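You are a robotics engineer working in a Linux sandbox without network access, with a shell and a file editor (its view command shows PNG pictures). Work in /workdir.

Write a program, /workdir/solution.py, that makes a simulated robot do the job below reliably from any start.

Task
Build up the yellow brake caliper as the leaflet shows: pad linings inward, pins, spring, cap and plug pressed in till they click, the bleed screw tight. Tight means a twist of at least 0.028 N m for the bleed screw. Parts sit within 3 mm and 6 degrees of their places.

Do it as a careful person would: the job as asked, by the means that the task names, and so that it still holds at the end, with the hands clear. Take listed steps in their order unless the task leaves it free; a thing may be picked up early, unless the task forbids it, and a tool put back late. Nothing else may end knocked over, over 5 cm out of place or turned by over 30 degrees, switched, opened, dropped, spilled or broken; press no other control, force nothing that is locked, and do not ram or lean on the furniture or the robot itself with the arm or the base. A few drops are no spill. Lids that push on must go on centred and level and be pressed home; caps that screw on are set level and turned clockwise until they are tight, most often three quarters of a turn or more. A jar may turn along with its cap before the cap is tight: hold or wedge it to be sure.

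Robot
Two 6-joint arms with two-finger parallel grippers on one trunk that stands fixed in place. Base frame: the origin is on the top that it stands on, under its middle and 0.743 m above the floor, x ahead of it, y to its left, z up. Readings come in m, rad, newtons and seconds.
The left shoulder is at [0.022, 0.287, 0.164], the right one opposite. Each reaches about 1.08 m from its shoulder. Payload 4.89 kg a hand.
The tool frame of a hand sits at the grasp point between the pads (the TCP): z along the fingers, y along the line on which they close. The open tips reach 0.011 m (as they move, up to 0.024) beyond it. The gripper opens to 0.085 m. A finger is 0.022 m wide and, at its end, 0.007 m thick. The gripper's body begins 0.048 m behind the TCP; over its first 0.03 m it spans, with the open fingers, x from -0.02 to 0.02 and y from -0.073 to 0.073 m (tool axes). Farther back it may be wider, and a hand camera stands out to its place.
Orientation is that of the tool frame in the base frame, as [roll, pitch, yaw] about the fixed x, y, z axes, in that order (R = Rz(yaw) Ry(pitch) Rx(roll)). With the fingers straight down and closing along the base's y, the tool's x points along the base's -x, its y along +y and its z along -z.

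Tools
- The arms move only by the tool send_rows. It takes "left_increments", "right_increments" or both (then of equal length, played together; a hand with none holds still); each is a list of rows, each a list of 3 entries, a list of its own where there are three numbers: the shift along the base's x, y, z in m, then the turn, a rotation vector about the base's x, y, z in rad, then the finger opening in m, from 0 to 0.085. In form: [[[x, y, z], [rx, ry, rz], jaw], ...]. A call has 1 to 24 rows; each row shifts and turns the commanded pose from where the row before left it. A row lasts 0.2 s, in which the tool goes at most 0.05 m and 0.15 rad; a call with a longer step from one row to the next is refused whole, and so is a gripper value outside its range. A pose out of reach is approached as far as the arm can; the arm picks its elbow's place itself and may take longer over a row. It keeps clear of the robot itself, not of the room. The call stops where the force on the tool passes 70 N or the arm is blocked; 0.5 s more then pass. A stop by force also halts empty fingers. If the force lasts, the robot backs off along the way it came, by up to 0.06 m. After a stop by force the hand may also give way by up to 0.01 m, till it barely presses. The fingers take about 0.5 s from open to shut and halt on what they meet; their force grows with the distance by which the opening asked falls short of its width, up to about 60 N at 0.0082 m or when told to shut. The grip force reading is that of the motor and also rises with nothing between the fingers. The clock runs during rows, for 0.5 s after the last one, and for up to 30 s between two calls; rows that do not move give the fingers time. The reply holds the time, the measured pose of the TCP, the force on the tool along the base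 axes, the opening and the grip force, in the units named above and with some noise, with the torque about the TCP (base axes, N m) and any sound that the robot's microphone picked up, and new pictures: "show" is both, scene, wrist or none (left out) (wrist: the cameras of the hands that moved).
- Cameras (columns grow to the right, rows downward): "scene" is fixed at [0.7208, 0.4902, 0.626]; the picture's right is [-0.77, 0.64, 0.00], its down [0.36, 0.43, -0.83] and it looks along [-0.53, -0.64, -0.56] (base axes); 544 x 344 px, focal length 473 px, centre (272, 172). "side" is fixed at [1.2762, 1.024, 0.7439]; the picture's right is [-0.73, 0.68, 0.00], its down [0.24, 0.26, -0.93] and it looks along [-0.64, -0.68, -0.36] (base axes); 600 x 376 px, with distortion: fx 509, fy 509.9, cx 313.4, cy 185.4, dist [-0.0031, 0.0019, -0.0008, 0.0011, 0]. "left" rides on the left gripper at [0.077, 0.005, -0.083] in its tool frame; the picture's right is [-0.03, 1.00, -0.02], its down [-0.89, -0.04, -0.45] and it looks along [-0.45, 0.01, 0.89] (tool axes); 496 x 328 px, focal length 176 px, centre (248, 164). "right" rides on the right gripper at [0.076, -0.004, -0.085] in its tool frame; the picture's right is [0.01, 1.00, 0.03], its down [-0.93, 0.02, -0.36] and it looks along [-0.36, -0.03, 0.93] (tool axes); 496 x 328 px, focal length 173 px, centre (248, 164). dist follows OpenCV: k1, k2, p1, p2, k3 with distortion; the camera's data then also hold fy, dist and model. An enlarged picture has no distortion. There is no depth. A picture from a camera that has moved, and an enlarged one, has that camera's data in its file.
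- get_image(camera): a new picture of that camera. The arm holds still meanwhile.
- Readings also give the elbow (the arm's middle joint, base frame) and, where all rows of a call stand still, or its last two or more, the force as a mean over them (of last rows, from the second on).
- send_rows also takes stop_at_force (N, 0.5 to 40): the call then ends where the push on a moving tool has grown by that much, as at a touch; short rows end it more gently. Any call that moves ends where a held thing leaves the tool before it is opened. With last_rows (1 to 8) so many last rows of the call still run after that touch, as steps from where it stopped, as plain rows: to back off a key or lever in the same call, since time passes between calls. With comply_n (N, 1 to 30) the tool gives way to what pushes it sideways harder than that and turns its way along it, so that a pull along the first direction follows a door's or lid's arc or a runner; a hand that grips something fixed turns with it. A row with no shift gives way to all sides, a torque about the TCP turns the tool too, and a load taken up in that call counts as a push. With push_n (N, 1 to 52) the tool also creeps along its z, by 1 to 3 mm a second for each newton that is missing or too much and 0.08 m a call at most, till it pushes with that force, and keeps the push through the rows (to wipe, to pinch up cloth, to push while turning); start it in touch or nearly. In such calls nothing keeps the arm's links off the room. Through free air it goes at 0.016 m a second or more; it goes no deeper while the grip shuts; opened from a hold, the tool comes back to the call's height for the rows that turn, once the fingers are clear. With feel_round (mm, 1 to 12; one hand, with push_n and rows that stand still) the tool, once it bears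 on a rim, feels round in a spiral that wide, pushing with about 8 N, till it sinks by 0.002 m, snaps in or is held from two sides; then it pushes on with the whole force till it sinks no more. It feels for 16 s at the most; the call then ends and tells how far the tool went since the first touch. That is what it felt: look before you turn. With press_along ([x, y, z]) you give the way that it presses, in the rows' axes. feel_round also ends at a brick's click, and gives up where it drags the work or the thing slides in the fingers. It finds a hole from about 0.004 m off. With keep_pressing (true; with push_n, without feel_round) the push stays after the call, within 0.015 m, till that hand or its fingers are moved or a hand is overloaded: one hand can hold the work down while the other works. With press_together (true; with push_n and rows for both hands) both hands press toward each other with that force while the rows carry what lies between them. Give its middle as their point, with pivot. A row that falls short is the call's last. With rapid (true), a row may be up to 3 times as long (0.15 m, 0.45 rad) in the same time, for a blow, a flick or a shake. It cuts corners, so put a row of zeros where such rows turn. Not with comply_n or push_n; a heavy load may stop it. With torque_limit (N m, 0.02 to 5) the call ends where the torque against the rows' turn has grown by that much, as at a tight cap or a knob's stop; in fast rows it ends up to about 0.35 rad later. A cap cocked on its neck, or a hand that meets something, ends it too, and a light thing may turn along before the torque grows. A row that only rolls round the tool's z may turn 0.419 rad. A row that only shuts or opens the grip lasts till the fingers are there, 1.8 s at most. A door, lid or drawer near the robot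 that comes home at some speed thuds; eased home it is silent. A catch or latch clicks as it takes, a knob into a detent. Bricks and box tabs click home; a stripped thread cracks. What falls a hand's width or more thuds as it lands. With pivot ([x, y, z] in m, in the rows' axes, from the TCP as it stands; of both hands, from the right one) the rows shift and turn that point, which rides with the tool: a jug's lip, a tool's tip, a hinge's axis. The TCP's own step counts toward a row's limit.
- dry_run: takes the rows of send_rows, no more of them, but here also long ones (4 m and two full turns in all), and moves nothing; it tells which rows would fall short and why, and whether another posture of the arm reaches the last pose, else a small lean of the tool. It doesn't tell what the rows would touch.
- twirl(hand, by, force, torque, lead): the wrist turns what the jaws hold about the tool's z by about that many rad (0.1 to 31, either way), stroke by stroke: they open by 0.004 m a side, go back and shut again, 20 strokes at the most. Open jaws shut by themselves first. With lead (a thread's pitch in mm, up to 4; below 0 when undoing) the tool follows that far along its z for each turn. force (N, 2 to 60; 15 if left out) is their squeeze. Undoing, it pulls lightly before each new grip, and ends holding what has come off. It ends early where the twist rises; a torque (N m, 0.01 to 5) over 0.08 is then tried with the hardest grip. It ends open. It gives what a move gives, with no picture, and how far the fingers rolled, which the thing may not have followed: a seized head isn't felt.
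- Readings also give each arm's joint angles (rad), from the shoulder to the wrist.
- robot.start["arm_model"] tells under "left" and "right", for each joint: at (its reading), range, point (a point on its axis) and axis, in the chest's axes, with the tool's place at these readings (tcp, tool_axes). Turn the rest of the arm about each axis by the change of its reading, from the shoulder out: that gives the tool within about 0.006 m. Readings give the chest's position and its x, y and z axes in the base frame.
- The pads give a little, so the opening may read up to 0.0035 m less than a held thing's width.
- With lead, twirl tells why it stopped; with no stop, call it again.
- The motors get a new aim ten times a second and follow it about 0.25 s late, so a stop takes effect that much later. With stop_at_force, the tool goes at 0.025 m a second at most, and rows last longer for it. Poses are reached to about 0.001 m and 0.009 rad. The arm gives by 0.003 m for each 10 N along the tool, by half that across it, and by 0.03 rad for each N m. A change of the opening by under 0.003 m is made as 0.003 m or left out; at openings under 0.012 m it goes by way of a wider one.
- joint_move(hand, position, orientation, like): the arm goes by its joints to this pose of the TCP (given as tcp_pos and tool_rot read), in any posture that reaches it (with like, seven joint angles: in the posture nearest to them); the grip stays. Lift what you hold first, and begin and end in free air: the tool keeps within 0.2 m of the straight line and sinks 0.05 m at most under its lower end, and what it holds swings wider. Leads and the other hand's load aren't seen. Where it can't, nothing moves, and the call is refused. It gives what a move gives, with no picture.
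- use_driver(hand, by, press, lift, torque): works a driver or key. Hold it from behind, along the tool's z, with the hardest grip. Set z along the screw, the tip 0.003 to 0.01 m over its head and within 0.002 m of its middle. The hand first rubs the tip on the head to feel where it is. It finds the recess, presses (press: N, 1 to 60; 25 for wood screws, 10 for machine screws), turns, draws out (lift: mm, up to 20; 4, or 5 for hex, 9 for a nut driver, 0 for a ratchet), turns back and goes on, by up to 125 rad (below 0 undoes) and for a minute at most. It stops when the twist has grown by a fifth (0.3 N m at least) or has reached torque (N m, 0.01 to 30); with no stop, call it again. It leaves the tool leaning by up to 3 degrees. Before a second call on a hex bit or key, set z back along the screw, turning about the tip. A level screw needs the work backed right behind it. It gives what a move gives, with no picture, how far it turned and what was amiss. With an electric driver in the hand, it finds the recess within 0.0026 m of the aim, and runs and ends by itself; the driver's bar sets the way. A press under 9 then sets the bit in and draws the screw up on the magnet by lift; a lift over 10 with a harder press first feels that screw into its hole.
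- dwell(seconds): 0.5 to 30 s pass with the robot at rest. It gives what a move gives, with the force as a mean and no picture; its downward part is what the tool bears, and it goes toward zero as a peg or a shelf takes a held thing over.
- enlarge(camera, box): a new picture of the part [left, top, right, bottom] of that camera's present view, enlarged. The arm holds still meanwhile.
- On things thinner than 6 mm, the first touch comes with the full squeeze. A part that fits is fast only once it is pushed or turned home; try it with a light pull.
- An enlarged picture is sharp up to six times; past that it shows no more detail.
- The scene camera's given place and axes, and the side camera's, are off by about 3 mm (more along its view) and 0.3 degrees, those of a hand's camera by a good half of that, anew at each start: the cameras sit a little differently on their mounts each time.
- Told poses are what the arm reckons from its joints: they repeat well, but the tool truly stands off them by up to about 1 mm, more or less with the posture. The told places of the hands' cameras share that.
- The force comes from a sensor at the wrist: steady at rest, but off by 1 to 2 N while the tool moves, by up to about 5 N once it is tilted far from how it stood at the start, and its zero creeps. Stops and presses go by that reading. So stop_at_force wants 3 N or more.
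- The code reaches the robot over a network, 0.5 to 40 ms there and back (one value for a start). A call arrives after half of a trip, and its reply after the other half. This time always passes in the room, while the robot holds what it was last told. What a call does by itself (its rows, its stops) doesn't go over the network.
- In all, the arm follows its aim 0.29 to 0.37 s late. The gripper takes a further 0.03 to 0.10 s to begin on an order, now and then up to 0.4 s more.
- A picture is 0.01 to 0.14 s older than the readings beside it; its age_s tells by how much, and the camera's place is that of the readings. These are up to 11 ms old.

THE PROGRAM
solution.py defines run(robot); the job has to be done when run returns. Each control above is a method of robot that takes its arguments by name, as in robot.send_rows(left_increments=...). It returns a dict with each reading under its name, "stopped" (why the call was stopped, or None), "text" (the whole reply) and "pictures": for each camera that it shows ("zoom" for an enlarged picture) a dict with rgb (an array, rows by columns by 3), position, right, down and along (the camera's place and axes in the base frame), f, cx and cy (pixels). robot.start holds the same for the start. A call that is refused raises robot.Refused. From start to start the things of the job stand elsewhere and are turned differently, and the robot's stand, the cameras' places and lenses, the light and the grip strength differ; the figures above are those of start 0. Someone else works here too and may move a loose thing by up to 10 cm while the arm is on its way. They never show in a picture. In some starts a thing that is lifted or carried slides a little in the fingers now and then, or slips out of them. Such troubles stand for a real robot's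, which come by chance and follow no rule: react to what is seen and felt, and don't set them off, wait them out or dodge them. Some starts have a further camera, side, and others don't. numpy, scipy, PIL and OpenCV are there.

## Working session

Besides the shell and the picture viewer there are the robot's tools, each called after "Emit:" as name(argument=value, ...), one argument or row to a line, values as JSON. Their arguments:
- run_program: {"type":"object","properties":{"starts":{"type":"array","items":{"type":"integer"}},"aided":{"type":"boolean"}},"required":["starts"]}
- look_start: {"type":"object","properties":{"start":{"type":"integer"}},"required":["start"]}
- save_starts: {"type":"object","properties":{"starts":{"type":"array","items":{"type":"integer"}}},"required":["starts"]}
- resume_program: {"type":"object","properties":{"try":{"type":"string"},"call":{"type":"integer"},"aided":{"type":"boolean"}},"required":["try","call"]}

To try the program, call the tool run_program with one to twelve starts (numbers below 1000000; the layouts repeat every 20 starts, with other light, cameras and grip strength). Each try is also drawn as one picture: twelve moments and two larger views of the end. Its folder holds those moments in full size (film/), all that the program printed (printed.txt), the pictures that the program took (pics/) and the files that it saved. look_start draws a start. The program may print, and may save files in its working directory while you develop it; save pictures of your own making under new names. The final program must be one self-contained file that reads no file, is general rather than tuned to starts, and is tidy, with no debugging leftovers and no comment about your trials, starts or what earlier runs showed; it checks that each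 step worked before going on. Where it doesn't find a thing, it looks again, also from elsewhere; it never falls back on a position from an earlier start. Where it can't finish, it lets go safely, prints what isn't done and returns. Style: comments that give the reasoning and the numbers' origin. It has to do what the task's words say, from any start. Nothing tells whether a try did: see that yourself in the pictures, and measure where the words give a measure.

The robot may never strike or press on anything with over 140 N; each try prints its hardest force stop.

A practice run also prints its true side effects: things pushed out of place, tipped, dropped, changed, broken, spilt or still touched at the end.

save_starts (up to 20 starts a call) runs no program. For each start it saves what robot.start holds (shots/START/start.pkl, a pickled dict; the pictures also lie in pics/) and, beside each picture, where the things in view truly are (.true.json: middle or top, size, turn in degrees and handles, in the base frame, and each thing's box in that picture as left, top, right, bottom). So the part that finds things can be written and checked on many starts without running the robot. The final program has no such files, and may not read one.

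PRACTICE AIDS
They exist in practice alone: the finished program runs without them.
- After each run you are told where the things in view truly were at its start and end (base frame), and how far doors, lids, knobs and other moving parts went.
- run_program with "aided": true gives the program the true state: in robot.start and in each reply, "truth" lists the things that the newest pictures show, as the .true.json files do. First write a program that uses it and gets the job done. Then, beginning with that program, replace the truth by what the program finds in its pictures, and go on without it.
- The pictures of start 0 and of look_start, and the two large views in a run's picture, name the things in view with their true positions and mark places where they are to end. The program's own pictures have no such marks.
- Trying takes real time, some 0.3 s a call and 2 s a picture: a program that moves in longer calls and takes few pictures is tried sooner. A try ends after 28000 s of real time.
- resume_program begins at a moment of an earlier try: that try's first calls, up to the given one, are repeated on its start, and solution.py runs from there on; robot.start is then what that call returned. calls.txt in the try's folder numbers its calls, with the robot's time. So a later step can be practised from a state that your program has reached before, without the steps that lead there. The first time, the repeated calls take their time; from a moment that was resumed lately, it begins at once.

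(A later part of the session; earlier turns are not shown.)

View /workdir/v/m.png

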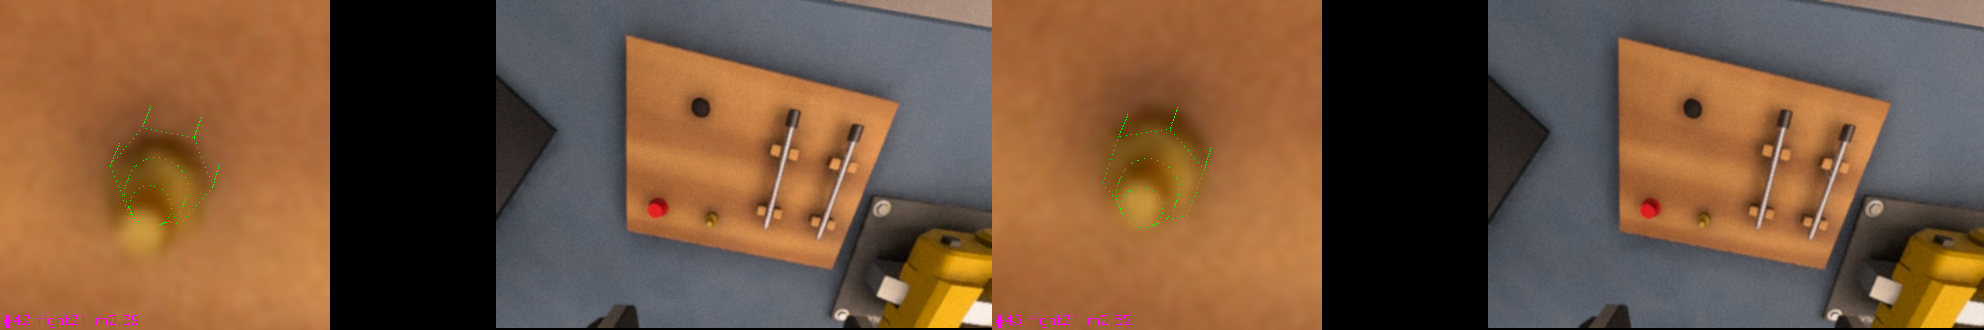

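```bash
cd /workdir && cat mk.sh && wc -l src/*.py && cat src/k_survey.py
```

```text
#!/bin/bash
# mk.sh [extra dev files]: builds solution.py from src (plus the extras)
cd /workdir; cat src/*.py > solution.py
for f in "$@"; do echo >> solution.py; cat dev/$f >> solution.py; done
python -m py_compile solution.py && wc -l solution.py
   100 src/a_head.py
   113 src/b_shape.py
   156 src/c_models.py
    96 src/d_arm.py
   247 src/e_vision.py
   225 src/f_search.py
   147 src/g_rig.py
    84 src/h_room.py
   124 src/i_bench.py
   236 src/j_parts.py
   278 src/k_survey.py
   356 src/l_job.py
  2162 total
# ---------------------------------------------------------------------------------------------
# Finding the things
# ---------------------------------------------------------------------------------------------

# The share of its edges that is found for a thing that is there is 0.5 to 0.9, by chance under 0.4.
SURE, LIKELY = 0.53, 0.42
PLAIN = 0.62  # the same for the best of the many poses that are tried for a loose part
WORK_RADIUS = 0.6  # the job's things stand round the caliper; what is further off is another's


class Survey:
    """Finds the things on the bench and keeps their places up to date."""

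    def __init__(self, bench, parts):
        self.bench, self.rig, self.parts = bench, bench.rig, parts
        self.caliper, self.leaflet, self.block, self.rack = self.large = [
            Body(shape, None) for shape in (CALIPER, LEAFLET, BLOCK, RACK)]
        bench.things = self.large + parts
        self.wide_shots = [shot for shot in self.rig.first_shots if shot.camera.name != "side"]
        self.caliper_shots = []
        self.calibrated = set()

    def look_around(self):
        """Finds the large things. Till then the arms only draw back, rise and roll."""
        wanted = ((self.caliper, YELLOW), (self.leaflet, PAPER), (self.block, WOOD), (self.rack, WOOD))
        for furthest, height, rolls in ((0.45, 0.5, (-1.5, -2.85)), (0.35, 0.62, (-2.2, 0)), (0.27, 0.42, (-1, -2))):
            for roll in rolls:
                for hand in HANDS:
                    swing, reach, _, _ = bearings(hand, self.wide_shots[0].tools[hand])
                    goal = held_out(hand, swing, np.clip(reach - 0.04, 0.22, furthest), height, roll)
                    self.rig.move(hand, *swung(hand, self.rig.tool(hand), goal))
                self.wide_shots += [self.rig.shot(hand) for hand in HANDS]
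            self.wide_shots.append(self.rig.shot("scene"))
            if all(thing.pose or self.find_upright(thing, colour) for thing, colour in wanted):
                return
        raise Trouble("the caliper, the leaflet, the block and the rack were not all found")

    def candidates(self, shape, colour, count):
        """Poses on the bench where the colours suggest such a thing."""
        places = ColourMap(self.wide_shots, self.bench.height).places(
            shape, colour, self.bench.size, [thing for thing in self.large if thing.pose])
        return itertools.islice((pose for pose in itertools.islice(places, 40) if self.is_near(pose.p)), count)

    def is_near(self, place):
        return not self.caliper.pose or norm(place - self.caliper.pose.p) < WORK_RADIUS

    def find_upright(self, thing, colour):
        """Tries the likely places of a thing with close-ups from all cameras, where they stand."""
        shape, others, found = thing.shape, self.bench.others(thing), []
        # The caliper tells the bench's height and the size; only the leaflet has a size of its own.
        doubts = doubt(0.01, 0.004 if shape is CALIPER else 0.001, 0, 0.1, 0.04 * (shape in (CALIPER, LEAFLET)))
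        for guess in self.candidates(shape, colour, 5):
            if thing is self.leaflet:
                shots = self.wide_shots[-8:]
                poses = [pose for size in (0.95, 1, 1.06) for pose in spun(Pose(guess.p, guess.R, size), range(-12, 13, 4))]
            else:
                shots = self.rig.close_ups(self.rig.cameras, guess.out(shape.skin[::20]), 0.05, others)
                poses = spun(guess, [half + angle for half in (0, 180) for angle in range(-40, 41, 8)])
            body = match_among(shape, poses, shots, 0.02 + shape.radius / 8, doubts, others)
            if thing is self.caliper and calibrated_fit(body, shots, doubts, [*2 * NEAR, *NEAR]) < LIKELY:
                for camera in self.rig.cameras.values():
                    camera.reset()
            found.append((body, shots))
            if body.match > (LIKELY if thing is self.caliper else SURE):
                break
        best, shots = max(found, key=lambda entry: entry[0].match, default=(thing, []))
        if best.match < LIKELY:
            return False
        thing.pose = best.pose
        if thing is self.caliper:
            self.bench.height, self.bench.size, self.caliper_shots = thing.pose.p[2], thing.pose.s, shots
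            balance(thing, shots, others)
        right_way_round(thing, shots, doubts, others)
        if thing is self.rack:
            self.sort_out(thing, shots)  # the pads stand tall enough to be in an arm's way
        return True

    def calibrate(self, hand):
        """Looks at the caliper from three sides and at the hand's own fingers. That gives the true
        seat of its camera, and the caliper's place and size to about half a millimetre."""
        bench, rig, caliper = self.bench, self.rig, self.caliper
        if hand in self.calibrated:
            return
        # A sideways step gives the depth, a half turn the camera's own offset.
        poses = [pose for roll, aside in ((-1.5, 0.09), (-1.5, -0.09), (1.5, 0.09))
                 for pose in sorted(bench.viewpoints(hand, caliper.pose.p, aside),
                                    key=lambda pose: abs(Posture(hand, pose).roll - roll) + 10 * pose.p[2])[:1]]
        bench.make_way(hand, poses)
        rig.grip(hand, WIDE_OPEN)
        shots = []
        for pose in poses:
            bench.travel(hand, pose)
            shots += rig.close_ups([hand], caliper.pose.out(CALIPER.skin[::20]), 5 * MM)
        pads = box((-0.011, 0.011), (-0.05, 0.05), (-0.027, 0.011))
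        shots += rig.close_ups([hand], rig.tool(hand).out(pads), 4 * MM)
        doubts = doubt(0.01, 0.01, 0.001, 0.05, 0.03)
        self.caliper_shots += shots
        calibrated_fit(caliper, self.caliper_shots, doubts, [*2 * NEAR, *NEAR], bench.others())
        if judge(caliper, shots, bench.others()) < LIKELY:
            raise Trouble("the caliper does not show clearly from close by")
        self.calibrated.add(hand)
        balance(caliper, shots, bench.others(caliper))
        rise = caliper.pose.p[2] - bench.height
        bench.height, bench.size = caliper.pose.p[2], caliper.pose.s
        for thing in bench.others(caliper, self.leaflet):
            thing.pose = Pose(thing.pose.p + rise * Z, thing.pose.R, bench.size)

    def sort_out(self, holder, shots):
        """Looks in a holder's places for those of its parts that have yet to be seen."""
        for part in self.parts:
            shape, homes, play = HOMES.get(part.shape, (None,) * 3)
            if shape is holder.shape and not part.pose and homes:
                self.pick_out(part, [holder.pose @ home for home in homes], play, shots, 0.3 if part.shape is PAD else LIKELY)
            elif shape is holder.shape and not part.pose:
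                body = self.spot(part, shots[0])
                part.pose = body.pose if body.match > PLAIN else None

    def best_of(self, part, poses, reach, shots):
        """The best match for a part so far round some poses."""
        others, doubts = self.bench.others(part), doubt(3 * MM, 0.4 * MM, 0.003, 0.1)
        body = match_among(part.shape, poses, shots, reach, doubts, others, part.kind.colour)
        if body.pose:
            body.match *= self.colour_weight(part, body, shots)
        return body

    def colour_weight(self, part, body, shots):
        """A match for a part counts for half where its colour does not show."""
        return min(1, 0.5 + 1.7 * max(tint(body, shot, part.kind.colour, self.bench.others(part)) for shot in shots))

    def pick_out(self, part, poses, reach, shots, enough):
        """Looks for a part so far round some poses, and takes its pose if it is there."""
        body = self.best_of(part, poses, reach, shots)
        if body.match >= enough:
            part.pose = body.pose
        return body.match >= enough

    def confirm(self, part, shots):
        """Whether a part still lies where it was seen, give or take a few mm; measures it anew."""
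        poses = spun(part.pose, (-20, 0, 20) if part.shape is SCREW else (0,))
        body = max((self.best_of(part, poses, reach, shots) for reach in (0, 5 * MM)), key=lambda body: body.match)
        if body.match >= LIKELY:
            part.pose = body.pose
        return body.match >= LIKELY

    def spot(self, part, shot):
        """Looks closely at whatever has a part's colour and breadth in a picture from above, and
        tries it in each way that it can lie on what is there. Returns the best match."""
        bench, patch, colour = self.bench, part.shape.patch, part.kind.colour
        others, best, looks = bench.others(part), Body(part.shape, None), 0
        breadth = math.sqrt(np.sort(np.ptp(patch.corners, axis=0))[:2].prod())
        scale = shot.scale(shot.at_height(shot.size / 2, bench.height))
        for pixel in itertools.islice(blobs(shot, colour, breadth * scale), 30):
            ray = shot.at_height(pixel, bench.height + np.arange(0.25, 110, 0.5) * MM)
            free = ray[shot.shows(ray, self.large)]
            if not len(free) or not shot.shows(ray[8:9], [self.leaflet])[0] or not self.is_near(free[0]):
                continue
            for close in self.rig.close_ups([shot.camera.name], free[:20], 2 * part.shape.radius):
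                for rest in RESTS[part.shape]:
                    poses = spun(upright(free[0], 0, bench.size) @ rest, range(0, 360, 6 if part.shape.radius > 0.03 else 15))
                    middles = [pose.out(patch.middle) for pose in poses]
                    poses = [pose.shifted(shot.at_height(pixel, middle[2]) - middle) for pose, middle in zip(poses, middles)]
                    body = self.best_of(part, poses, patch.radius, [close])
                    if body.match > best.match:
                        doubted = sum(norm(body.pose.p - place) < 0.02 for place in part.traces[1:])
                        body.match = plainness(body, close, BENCH if len(free) == len(ray) else WOOD, others) * 0.85 ** doubted
                    best = max(best, body, key=lambda body: body.match)
            looks += 1
            if best.match > PLAIN or looks == 8:
                break
        return best

    def in_hole(self, part, shots, likely=()):
        """The best match for a part that sits in the caliper, at a likely pose or anywhere along its
        way in: the fingers may have slid along it, and a click takes it in by itself."""
        backs = np.arange(0, part.kind.stroke, 5 * MM)
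        return self.settled(part, [*likely, *(on_way(part, part.seat, self.caliper, back) for back in backs)], shots)

    def settled(self, part, poses, shots):
        """Fits a part that sits in its hole, from several first poses; the first is the likeliest.
        The hole holds it sideways but lets it tilt: a pin that is half out droops by some 4 degrees."""
        kind, caliper = part.kind, self.caliper.pose
        mouth = Pose(caliper.out(part.seat.out(kind.nose) - (kind.stroke - 6 * MM) * kind.way), caliper.R)
        play = 2 * MM if part.shape in (PAD, SPRING) else 0.3 * MM
        doubts = np.array([*np.maximum(play, 3 * MM * np.abs(kind.way)), 0.04, 0.04, 0.1 if part.shape is SCREW else 0.02, 0])
        turns = {PIN: [ZERO, 4 * X], SCREW: [ZERO, -20 * Z, 20 * Z]}.get(part.shape, [ZERO])
        bodies = [Body(part.shape, mouth @ at(0, 0, 0, 0, by) @ mouth.inverse() @ pose) for pose in poses for by in turns]
        for body in bodies:
            fit(body, shots, doubts, NEAR, self.bench.others(part), hinge=mouth)
            if part.shape in (PLUG, CAP):  # the bare boss and screw have much the same outlines
                body.match *= self.colour_weight(part, body, shots)
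        return max(bodies, key=lambda body: body.match + 0.04 * (body in bodies[:len(turns)]))

    def follow(self, holder, shots):
        """Measures a holder again, as someone may have moved it along with what is on it."""
        before, others = holder.pose, self.bench.others(holder)
        riders = [part for part in others if part in self.parts and
                  np.all(np.abs(before.into(part.pose.p)[:2]) < holder.shape.corners.max(0)[:2])]
        doubts, near = doubt(5 * MM, 0.3 * MM, 0, 0.05), Body(holder.shape, before)
        if fit(near, shots, doubts, NEAR, others) < LIKELY and near.points > 100:
            near = match_among(holder.shape, spun(before, range(-40, 41, 5)), shots, 0.11, doubts, self.large[:2])
        if near.match > LIKELY and near.points > 100:
            holder.pose = near.pose
            for part in riders:
                part.pose = holder.pose @ before.inverse() @ part.pose

    def places_for(self, part):
        """Where to look: where it last was, in its holder, where its colour shows, round the caliper."""
        yield from part.traces[:2]
        yield from (holder.pose.p for holder in self.large if holder.shape is HOMES.get(part.shape, [None])[0])
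        self.wide_shots += [self.rig.shot(name) for name in (*HANDS, "scene")]
        since_moved = self.wide_shots[-3:] if part.traces else self.wide_shots
        specks = ColourMap(since_moved, self.bench.height).specks(part.kind.colour, self.large)
        yield from itertools.islice(filter(self.is_near, itertools.islice(specks, 20)), 3)
        yield from (self.caliper.pose.out((x, y, 0)) for x in (-0.2, 0.2, 0, -0.4, 0.4) for y in (0.12, -0.08))

    def find(self, part):
        """Looks for a part from above, place after place, till it is sure or has looked everywhere."""
        seen, found = [], [Body(part.shape, None)]
        for place in self.places_for(part):
            place = place * (1, 1, 0) + self.bench.height * Z
            under_leaflet = LEAFLET.clearance(self.leaflet.pose.into([place])) < 0.01
            if under_leaflet or any(norm(place - other) < 0.04 for other in seen):
                continue
            seen.append(place)
            for shot in self.bench.look_at(place, 0.12):
                for holder in (self.block, self.rack):
                    if norm(holder.pose.p - place) < 0.2:
                        self.follow(holder, [shot])
                        self.sort_out(holder, [shot])
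                if part.pose:
                    return
                if part.traces and norm(self.caliper.pose.p - place) < 0.12:
                    seated = (self.caliper.pose @ part.seat).out(part.shape.skin)
                    found.append(self.in_hole(part, self.close_look(shot.camera.name, seated, part.kind.stroke)))
                if found[-1].match < PLAIN:
                    found.append(self.spot(part, shot))
            if found[-1].match > PLAIN:
                break
        best = max(found, key=lambda body: body.match)
        if best.match < LIKELY:
            raise Trouble("it was not found")
        part.pose = best.pose

    def tell_ends(self, cap):
        """Settles which way round the cap lies. Its ends have the same outline, but the open one is
        half as bright in the middle as on its rim, or less; the closed one is even."""
        shots = self.rig.close_ups([self.bench.busy], cap.pose.out(CAP.skin), 8 * MM)
        if not shots or abs(unit(cap.pose.into(shots[0].pose.p))[2]) < 0.45:
            self.bench.look_at(cap.pose.out(0.16 * Z), 0.05)
            shots = self.rig.close_ups([self.bench.busy], cap.pose.out(CAP.skin), 8 * MM)
        if shots and self.confirm(cap, shots):
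            shot, top_shows = shots[0], cap.pose.into(shots[0].pose.p)[2] > 0
            rings = (cap.pose.out(MM * circle(ZERO if top_shows else -CAP_LENGTH * Z, 2, radius)) for radius in (2.4, 5.2))
            middle, rim = (np.median(sample(shot.smooth(0.7)[0], shot.project(ring))) for ring in rings)
            if (middle < 0.7 * rim) == top_shows:
                cap.pose = cap.pose @ at(0, 0, -CAP_LENGTH, 0, 180 * Y)

    def clearings(self):
        """Three free places of the bench near the caliper."""
        places = ColourMap(self.wide_shots, self.bench.height).clearings(self.caliper.pose.p, self.large)
        return list(itertools.islice(places, 3))

    def close_look(self, hand, points, margin=0.025):
        """Close-ups near the caliper, from the hand and the fixed cameras. An arm's told pose is off
        by up to 1 mm, so the caliper is measured anew by its camera, and the others are tied to that."""
        caliper, fixed = self.caliper, [name for name in self.rig.cameras if name not in HANDS]
        covers = [thing for thing in self.bench.things if thing.pose and thing is not caliper]
        shots = self.rig.close_ups([hand], points, max(margin, 0.025))
        if hand in self.calibrated:
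            fit(caliper, shots, doubt(0.7 * MM, 0.1 * MM, 0, 0.001), FINE, covers)
        for shot in self.rig.close_ups(fixed, points, max(margin, 0.025), [self.leaflet]):
            gauge = Body(CALIPER, caliper.pose)
            if fit(gauge, [shot], doubt(1.5 * MM, 1.5 * MM), NEAR[1:], covers) > LIKELY:
                shot.told = shot.told.shifted(caliper.pose.p - gauge.pose.p)
                shots.append(shot)
        return shots
```

```bash
cd /workdir && cat src/l_job.py
```

```text
# ---------------------------------------------------------------------------------------------
# The job
# ---------------------------------------------------------------------------------------------

# Forces in N: a touch; more than a pin's sliding takes (4 to 8); more than any catch takes (49).
TOUCH, SNAG, FIRMEST = 7.0, 13.0, 55.0
PITCH, TWIST = 1.0 * MM, 0.085  # the screw's thread, and three times the N m that count as tight
ATTEMPTS = 12


class Job:
    def __init__(self, robot):
        # In the leaflet's order. The linings face the disc, the pins enter at the washers, and the
        # caliper's plate names its +x boss BLEED and the other one INLET.
        self.parts = [
            Part("back pad", PAD_KIND, at(0, 23.3, 103.3)),
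            Part("front pad", PAD_KIND, at(0, -23.3, 103.3, 180)),
            Part("first pin", PIN_KIND, at(-PIN_X, WASHER_Y, PIN_Z, 90)),
            Part("second pin", PIN_KIND, at(PIN_X, WASHER_Y, PIN_Z, 90)),
            Part("spring", SPRING_KIND, at(0, 0, 91.8)),
            Part("bleed screw", SCREW_KIND, at(BOSS_X, BOSS_Y, 121.2)),
            Part("inlet plug", PLUG_KIND, at(-BOSS_X, BOSS_Y, 114.5)),
            Part("dust cap", CAP_KIND, at(BOSS_X, BOSS_Y, 124.2))]
        self.rig = Rig(robot)
        self.bench = Bench(self.rig)
        self.survey = Survey(self.bench, self.parts)
        self.caliper = self.survey.caliper
        self.done = []

    def build(self):
        self.survey.look_around()
        for part in self.parts:
            self.install(part)
            self.done.append(part)

    def install(self, part):
        """Takes a part to its seat. Whatever goes wrong, it lets go, looks, and starts from there."""
        for _ in range(ATTEMPTS):
            try:
                if not part.pose:
                    self.survey.find(part)
                    if part.shape is CAP and not is_begun(part, part.pose, self.caliper):
                        self.survey.tell_ends(part)
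                if self.attempt(part):
                    return
            except MISHAPS as trouble:
                print(f"{part.name}: {trouble}")
                if part.pose and not isinstance(trouble, OutOfReach):
                    part.lose(part.pose.p)
        raise Trouble(f"the {part.name} is not in after {ATTEMPTS} attempts")

    def attempt(self, part):
        """One grip on a part, from taking it to letting go. Returns whether it is in."""
        begun, origin = is_begun(part, part.pose, self.caliper), part.pose
        plan = self.choose_plan(part, begun)
        try:
            self.survey.calibrate(plan.hand)
            self.take(part, plan, begun)
            if plan.rest:
                self.lift(plan.hand)
                self.put_away(part, plan, plan.rest)
                return False
            if begun:
                self.straighten(part, plan)
            if not (self.slide(part, plan) if begun else self.carry_in(part, plan)):
                raise Trouble("it snags on its way in")
            if part.shape is SCREW and not plan.grip.short:
                self.tighten(part, plan)
            elif part.kind.clicks:
                furthest = plan.grip.short + 2 * MM if plan.grip.short else -2.5 * MM
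                self.press(part, plan.hand, self.holding(part, plan, furthest))
        except MISHAPS as trouble:
            part.failures.append(plan)
            part.barred += [plan] * isinstance(trouble, OutOfReach)
            self.put_away(part, plan, origin)
            raise
        self.let_go(part, plan)
        return self.is_seated(part, plan)

    def choose_plan(self, part, begun):
        """Straight to the seat if that can be done; else the part is first laid down in the open."""
        plan = best_plan(part, plans_to_seat(part, self.caliper), self.bench, begun)
        if not plan and not begun:
            plan = best_plan(part, plans_to_lay_down(part, self.survey.clearings()), self.bench, begun)
        if not plan:
            raise Trouble("neither hand has room to take it")
        return plan

    def take(self, part, plan, begun):
        """Grips a part, after a last look at it from just above."""
        rig, hand, grip = self.rig, plan.hand, plan.grip
        self.bench.make_way(hand, plan.tools)
        rig.jaws[hand] = opening(grip)
        self.bench.travel(hand, hovering(tool_at(part.pose, grip)))
        if not begun:
            shots = rig.close_ups([hand], part.pose.out(part.shape.skin), 8 * MM)
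            if not shots or not self.survey.confirm(part, shots):
                raise Trouble("it is no longer where it was seen")
        tool = tool_at(part.pose, grip)
        if not rig.reaches(hand, [tool]):
            raise OutOfReach(f"the {hand} hand cannot get down to it this way")
        rig.settle(hand, tool @ Pose(-0.025 * Z), within=1.5 * MM)
        stopped = rig.move(hand, tool, stop_at_force=TOUCH)
        if not stopped:
            rig.settle(hand, tool, within=0.7 * MM)
            rig.grip(hand, max(0, grip.width - part.kind.squeeze))
        if stopped or not self.holds(part, plan):
            rig.grip(hand, opening(grip))
            rig.move(hand, hovering(tool))
            raise Trouble("the fingers met something on their way down" if stopped else "the fingers missed it")
        # The fingers centre it between them.
        held, meant = rig.tool(hand).inverse() @ part.pose, tool.inverse() @ part.pose
        part.pose, part.hand = held.shifted((meant.p - held.p) * Y), hand
        part.fast &= abs(self.to_go(part, plan)) < 3 * MM

    def holds(self, part, plan):
        width, gap = plan.grip.width * self.bench.size, self.rig.gap(plan.hand)
        return max(width / 2, self.rig.jaws[plan.hand] + 0.8 * MM) < gap < width + 2 * MM

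    def holding(self, part, plan, back, up=0.0):
        """The tool's pose that has the held part so far before its seat, and so far over its way."""
        tool = on_way(part, plan.seat, self.caliper, back) @ part.pose.inverse()
        return Pose(tool.p + up * Z, tool.R)

    def lift(self, hand):
        """Draws a part straight up out of its holder."""
        stopped = self.rig.shift(hand, 0.035 * Z, pace=0.008)
        if stopped:
            raise Trouble(stopped)

    def carry_in(self, part, plan):
        """Lifts a part, carries it over, sees how it sits in the fingers, lines it up and slides it in."""
        rig, hand, kind = self.rig, plan.hand, part.kind
        self.lift(hand)
        self.bench.travel(hand, self.holding(part, plan, kind.stroke + STAND_OFF, 2 * OVER_SEAT))
        # If it misses, it may stick out further than it seemed to: each try sets out further back.
        for start in kind.stroke + STAND_OFF + MM * np.array([0, 4, 8]):
            rig.move(hand, self.holding(part, plan, start, OVER_SEAT), stop_at_force=TOUCH)
            skin = (rig.tool(hand) @ part.pose).out(part.shape.skin)
            self.see_in_hand(part, plan, self.survey.close_look(hand, np.vstack([skin, skin - OVER_SEAT * Z])))
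            rig.settle(hand, self.holding(part, plan, start, OVER_SEAT), part.pose.out(kind.nose), 2 * MM)
            if rig.move(hand, self.holding(part, plan, start), stop_at_force=TOUCH):
                continue
            rig.settle(hand, self.holding(part, plan, start), part.pose.out(kind.nose))
            if self.slide(part, plan):
                return True
            rig.move(hand, *self.along_way(part, plan, start), pace=0.008)
        return False

    def to_go(self, part, plan):
        """How far the held part is before its seat."""
        return short_of_seat(part, self.rig.tool(plan.hand) @ part.pose, self.caliper)[0]

    def along_way(self, part, plan, back):
        """Tool poses that take the held part on along its way, or back, to so far before its seat."""
        now = self.to_go(part, plan)
        poses = [self.holding(part, plan, step) for step in np.linspace(now, back, 2 + int(abs(now - back) / (5 * MM)))]
        return [pose.shifted(self.rig.tool(plan.hand).p - poses[0].p) for pose in poses[1:]]

    def straighten(self, part, plan):
        """Lines up a part that has tilted in its hole."""
        if self.to_go(part, plan) > 30 * MM:
            self.rig.settle(plan.hand, self.holding(part, plan, self.to_go(part, plan)))

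    def see_in_hand(self, part, plan, shots):
        """Measures a held part. Between flat pads it can only slide, and turn about their normal."""
        if not self.holds(part, plan):
            raise Trouble("it slipped out of the fingers")
        shape, pose, others = part.shape, part.pose, self.bench.others()
        if shape is CAP:
            across = pose.R[1]
            flattening = 1 - (self.rig.gap(plan.hand) + 0.5 * MM) / (plan.grip.width * pose.s)
            shape = Shape([(CAP.corners - flattening * np.outer(CAP.corners @ across, across)) / MM])
        doubts = np.array([3 * MM, 0.3 * MM, 3 * MM, 0.005, 0.05, 0.005, 0])
        best, pads = Body(shape, pose, plan.hand), Pose((finger_reach(plan.grip.width) - 7 * MM) * Z)
        if fit(best, shots, doubts, NEAR, others, hinge=pads) < SURE:
            slid = [Body(shape, pads @ at(x, 0, z, 0, tip * Y) @ pads.inverse() @ pose, plan.hand)
                    for x in (-5, 0, 5) for z in (0, 5) for tip in (-20, -8, 0, 8, 20)]
            rival = max(slid, key=lambda body: fit(body, shots, doubts, NEAR, others, hinge=pads))
            best = rival if rival.match > best.match + 0.05 else best
        if best.match < 0.3:
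            raise Trouble("it does not show in the fingers as it should")
        part.pose = best.pose

    def slide(self, part, plan):
        """Slides a held part in till it bears on its seat, or as far as the grip allows. Where it
        snags, it feels round for the opening. Returns whether it got there."""
        rig, hand, kind, short = self.rig, plan.hand, part.kind, plan.grip.short
        way = self.caliper.pose.R @ kind.way
        rig.tare(hand)
        clicks, snags = rig.clicks, 0
        while snags < 4:
            before = self.to_go(part, plan)
            stopped = rig.move(hand, *self.along_way(part, plan, short or min(before, 0) - 2 * MM),
                               stop_at_force=SNAG if part.shape is PIN else TOUCH)
            part.fast |= rig.clicks > clicks
            if not self.holds(part, plan):
                raise Trouble("it slipped out of the fingers")
            if part.fast or self.to_go(part, plan) < max(short + 2 * MM, kind.bears):
                return bool(part.shape is not PIN or part.fast or (stopped and not short) or self.is_threaded(hand))
            if before - self.to_go(part, plan) < 1.5 * MM:
                if self.fingers_meet(plan.hand, way) and is_begun(part, rig.tool(hand) @ part.pose, self.caliper):
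                    return True
                snags += 1
                if 1 < snags < 4:
                    rig.stay(hand, 4, push_n=SNAG, feel_round=4, press_along=way.tolist())
                    rig.ease(hand)
                    if short_of_seat(part, rig.tool(hand) @ part.pose, self.caliper)[1] > 7 * MM:
                        break
        return False

    def is_threaded(self, hand):
        """Whether a held pin is in its lug and has not ridden over it: then it resists a step aside."""
        rig = self.rig
        rig.ease(hand)
        tool, before = rig.tool(hand), rig.force(hand)
        aside = tool.R[:, 1] * np.sign(tool.R[:, 1] @ tool.p)  # away from the mast
        rig.shift(hand, 5 * MM * aside)
        resists = (before - rig.force(hand)) @ aside > 4
        rig.shift(hand, -5 * MM * aside)
        return resists

    def fingers_meet(self, hand, way):
        """Whether it is the fingers that bear on the caliper, as they do when a part has slid in them."""
        tips = gripper_shape(round(self.rig.gap(hand), 3)).patch.skin
        return CALIPER.clearance(self.caliper.pose.into(self.rig.tool(hand).out(tips) + 2 * MM * way)) < 0.3 * MM

    def press(self, part, hand, furthest):
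        """Presses harder and harder till the part clicks, or the tool has got as far as it may. The
        arm bends aside under load, so it gives way sideways to keep the push straight. Returns whether
        it came to the firmest push."""
        rig, way, clicks = self.rig, self.caliper.pose.R @ part.kind.way, self.rig.clicks
        for step in range(40):
            load, to_go = rig.load(hand), (furthest.p - rig.tool(hand).p) @ way
            if part.fast or -load @ way > FIRMEST or to_go < 0:
                break
            if step == 0 and to_go > 10 * MM:
                rig.shift(hand, (to_go - 2 * MM) * way, stop_at_force=35)
            else:
                rig.shift(hand, 2.5 * MM * way + GIVE / 3 * (load - (load @ way) * way))
            part.fast |= rig.clicks > clicks
        firm = -rig.load(hand) @ way > FIRMEST
        rig.ease(hand)
        return firm

    def thumb_home(self, part, plan):
        """Presses a part home from behind with the shut fingers, which cannot slide on it. Returns
        whether it came to the firmest push."""
        rig, hand, way = self.rig, plan.hand, self.caliper.pose.R @ part.kind.way
        seat = self.caliper.pose @ plan.seat
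        tool, corners = tool_at(seat, plan.grip), gripper_shape(0).corners
        tips = tool.out(corners[corners[:, 2] > finger_reach(0) - 12 * MM])
        seated = tool.shifted(way * ((seat.out(part.shape.corners) @ way).min() - (tips @ way).max()))
        behind = seated.shifted(-way * (short_of_seat(part, part.pose, self.caliper)[0] + 4 * MM))
        room = self.bench.room(hand, but=part)
        if min(room.around(Posture(hand, pose), 0, ROOM_AT_WORK) for pose in (behind, hovering(behind))) < 0:
            return False
        rig.jaws[hand], firm = 0, False
        rig.move(hand, hovering(behind))
        if not rig.move(hand, behind, stop_at_force=TOUCH):
            rig.settle(hand, behind, within=MM)
            rig.tare(hand)
            firm = self.press(part, hand, seated.shifted(3 * MM * way))
            rig.shift(hand, -4 * MM * way)
        rig.move(hand, hovering(rig.tool(hand)), pace=0.015)
        rig.grip(hand, opening(plan.grip))
        return firm

    def tighten(self, screw, plan):
        """Runs the screw in stroke by stroke, and tightens it till the wrist reads the twist."""
        rig, hand, shut = self.rig, plan.hand, self.rig.jaws[plan.hand]
        rig.ease(hand)
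        start = rig.tool(hand)
        back = self.to_go(screw, plan)
        axis = (start @ screw.pose).out(-0.02 * Z) - start.p
        # It seats after some 7 turns; the last of them is made slowly, as the arm stops late.
        while not rig.roll(hand, STROKE, 0.14 if back > 1.2 * MM else 0.07, PITCH, pivot=axis.tolist(), torque_limit=TWIST):
            back -= PITCH * STROKE / math.tau
            if back < -2 * MM:
                raise Trouble("its thread has not taken")
            rig.grip(hand, opening(plan.grip))
            rig.roll(hand, -STROKE, 0.418)
            pose = on_way(screw, plan.seat, self.caliper, max(back, 0))
            screw.pose, axis = tool_at(pose, plan.grip).inverse() @ pose, ZERO
            rig.settle(hand, tool_at(pose, plan.grip), within=MM)
            rig.grip(hand, shut)
            if not self.holds(screw, plan):
                raise Trouble("the fingers lost its hexagon")
        for _ in range(12):
            before = rig.tool(hand)
            if rig.roll(hand, 0.2, 0.02, torque_limit=TWIST) and norm(turn_between(before.R, rig.tool(hand).R)) < 0.03:
                break
        # A stop lets the twist fall off again, so it is built up by tiny steps and read at rest.
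        for _ in range(10):
            rig.roll(hand, 0.005, 0.005)
            screw.fast = rig.twist(hand) > TWIST
            if screw.fast:
                break

    def let_go(self, part, plan):
        rig, hand = self.rig, plan.hand
        rig.ease(hand)
        part.pose, part.hand = rig.tool(hand) @ part.pose, None
        rig.grip(hand, opening(plan.grip))
        rig.move(hand, hovering(rig.tool(hand)), pace=0.015)

    def put_away(self, part, plan, pose):
        """Frees the hand: a part that it holds stays in its hole, or is set down at a pose; with no
        way there, on what is below."""
        rig, hand = self.rig, plan.hand
        if not part.hand:
            return
        if self.holds(part, plan) and not is_begun(part, rig.tool(hand) @ part.pose, self.caliper):
            tool = pose @ part.pose.inverse()
            with contextlib.suppress(Trouble):
                self.bench.travel(hand, Pose(tool.p + 0.035 * Z, tool.R))
                rig.settle(hand, Pose(tool.p + 0.02 * Z, tool.R))
            rig.tare(hand)
            rig.shift(hand, (tool.p - rig.tool(hand).p - 2 * MM) * Z, stop_at_force=TOUCH)
        self.let_go(part, plan)
        part.lose(part.pose.out(part.shape.middle))

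    def measure(self, part, hand):
        """Measures where a part has ended up in the caliper; returns how far from its seat."""
        shots = self.survey.close_look(hand, part.pose.out(part.shape.skin))
        way = self.caliper.pose.R @ part.kind.way
        best = self.survey.in_hole(part, shots, [part.pose.shifted(-back * MM * way) for back in (0, 4, 8)])
        if best.match < 0.3:
            raise Trouble("it does not show where it was let go")
        part.pose = best.pose
        return norm(self.caliper.pose.into(part.pose.out(part.shape.middle)) - part.seat.out(part.shape.middle))

    def is_seated(self, part, plan):
        """Whether a part is in its place and fast; one that the grip failed to push home is pressed
        again. One that sits right and does not yield to the firmest push has clicked unheard."""
        off, short = self.measure(part, plan.hand), plan.grip.short
        if part.kind.clicks and not part.fast and (short and short + 8 * MM) <= off < part.kind.bears + 7 * MM:
            firm = self.thumb_home(part, plan)
            off = self.measure(part, plan.hand)
            part.fast |= firm and off < MM
        return off < 2.5 * MM and part.pose.lean < 5 * DEG and (part.fast or part.shape is PAD)

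    def stand_clear(self):
        """Takes both hands up and away, the one that was at work first."""
        for hand in sorted(HANDS, key=lambda hand: hand != self.bench.busy):
            with contextlib.suppress(Trouble):
                self.bench.fold(hand)


def run(robot):
    job = Job(robot)
    try:
        job.build()
    except MISHAPS as trouble:
        print(f"Stopped: {trouble}. Not fitted:", ", ".join(part.name for part in job.parts[len(job.done):]))
    job.stand_clear()
```

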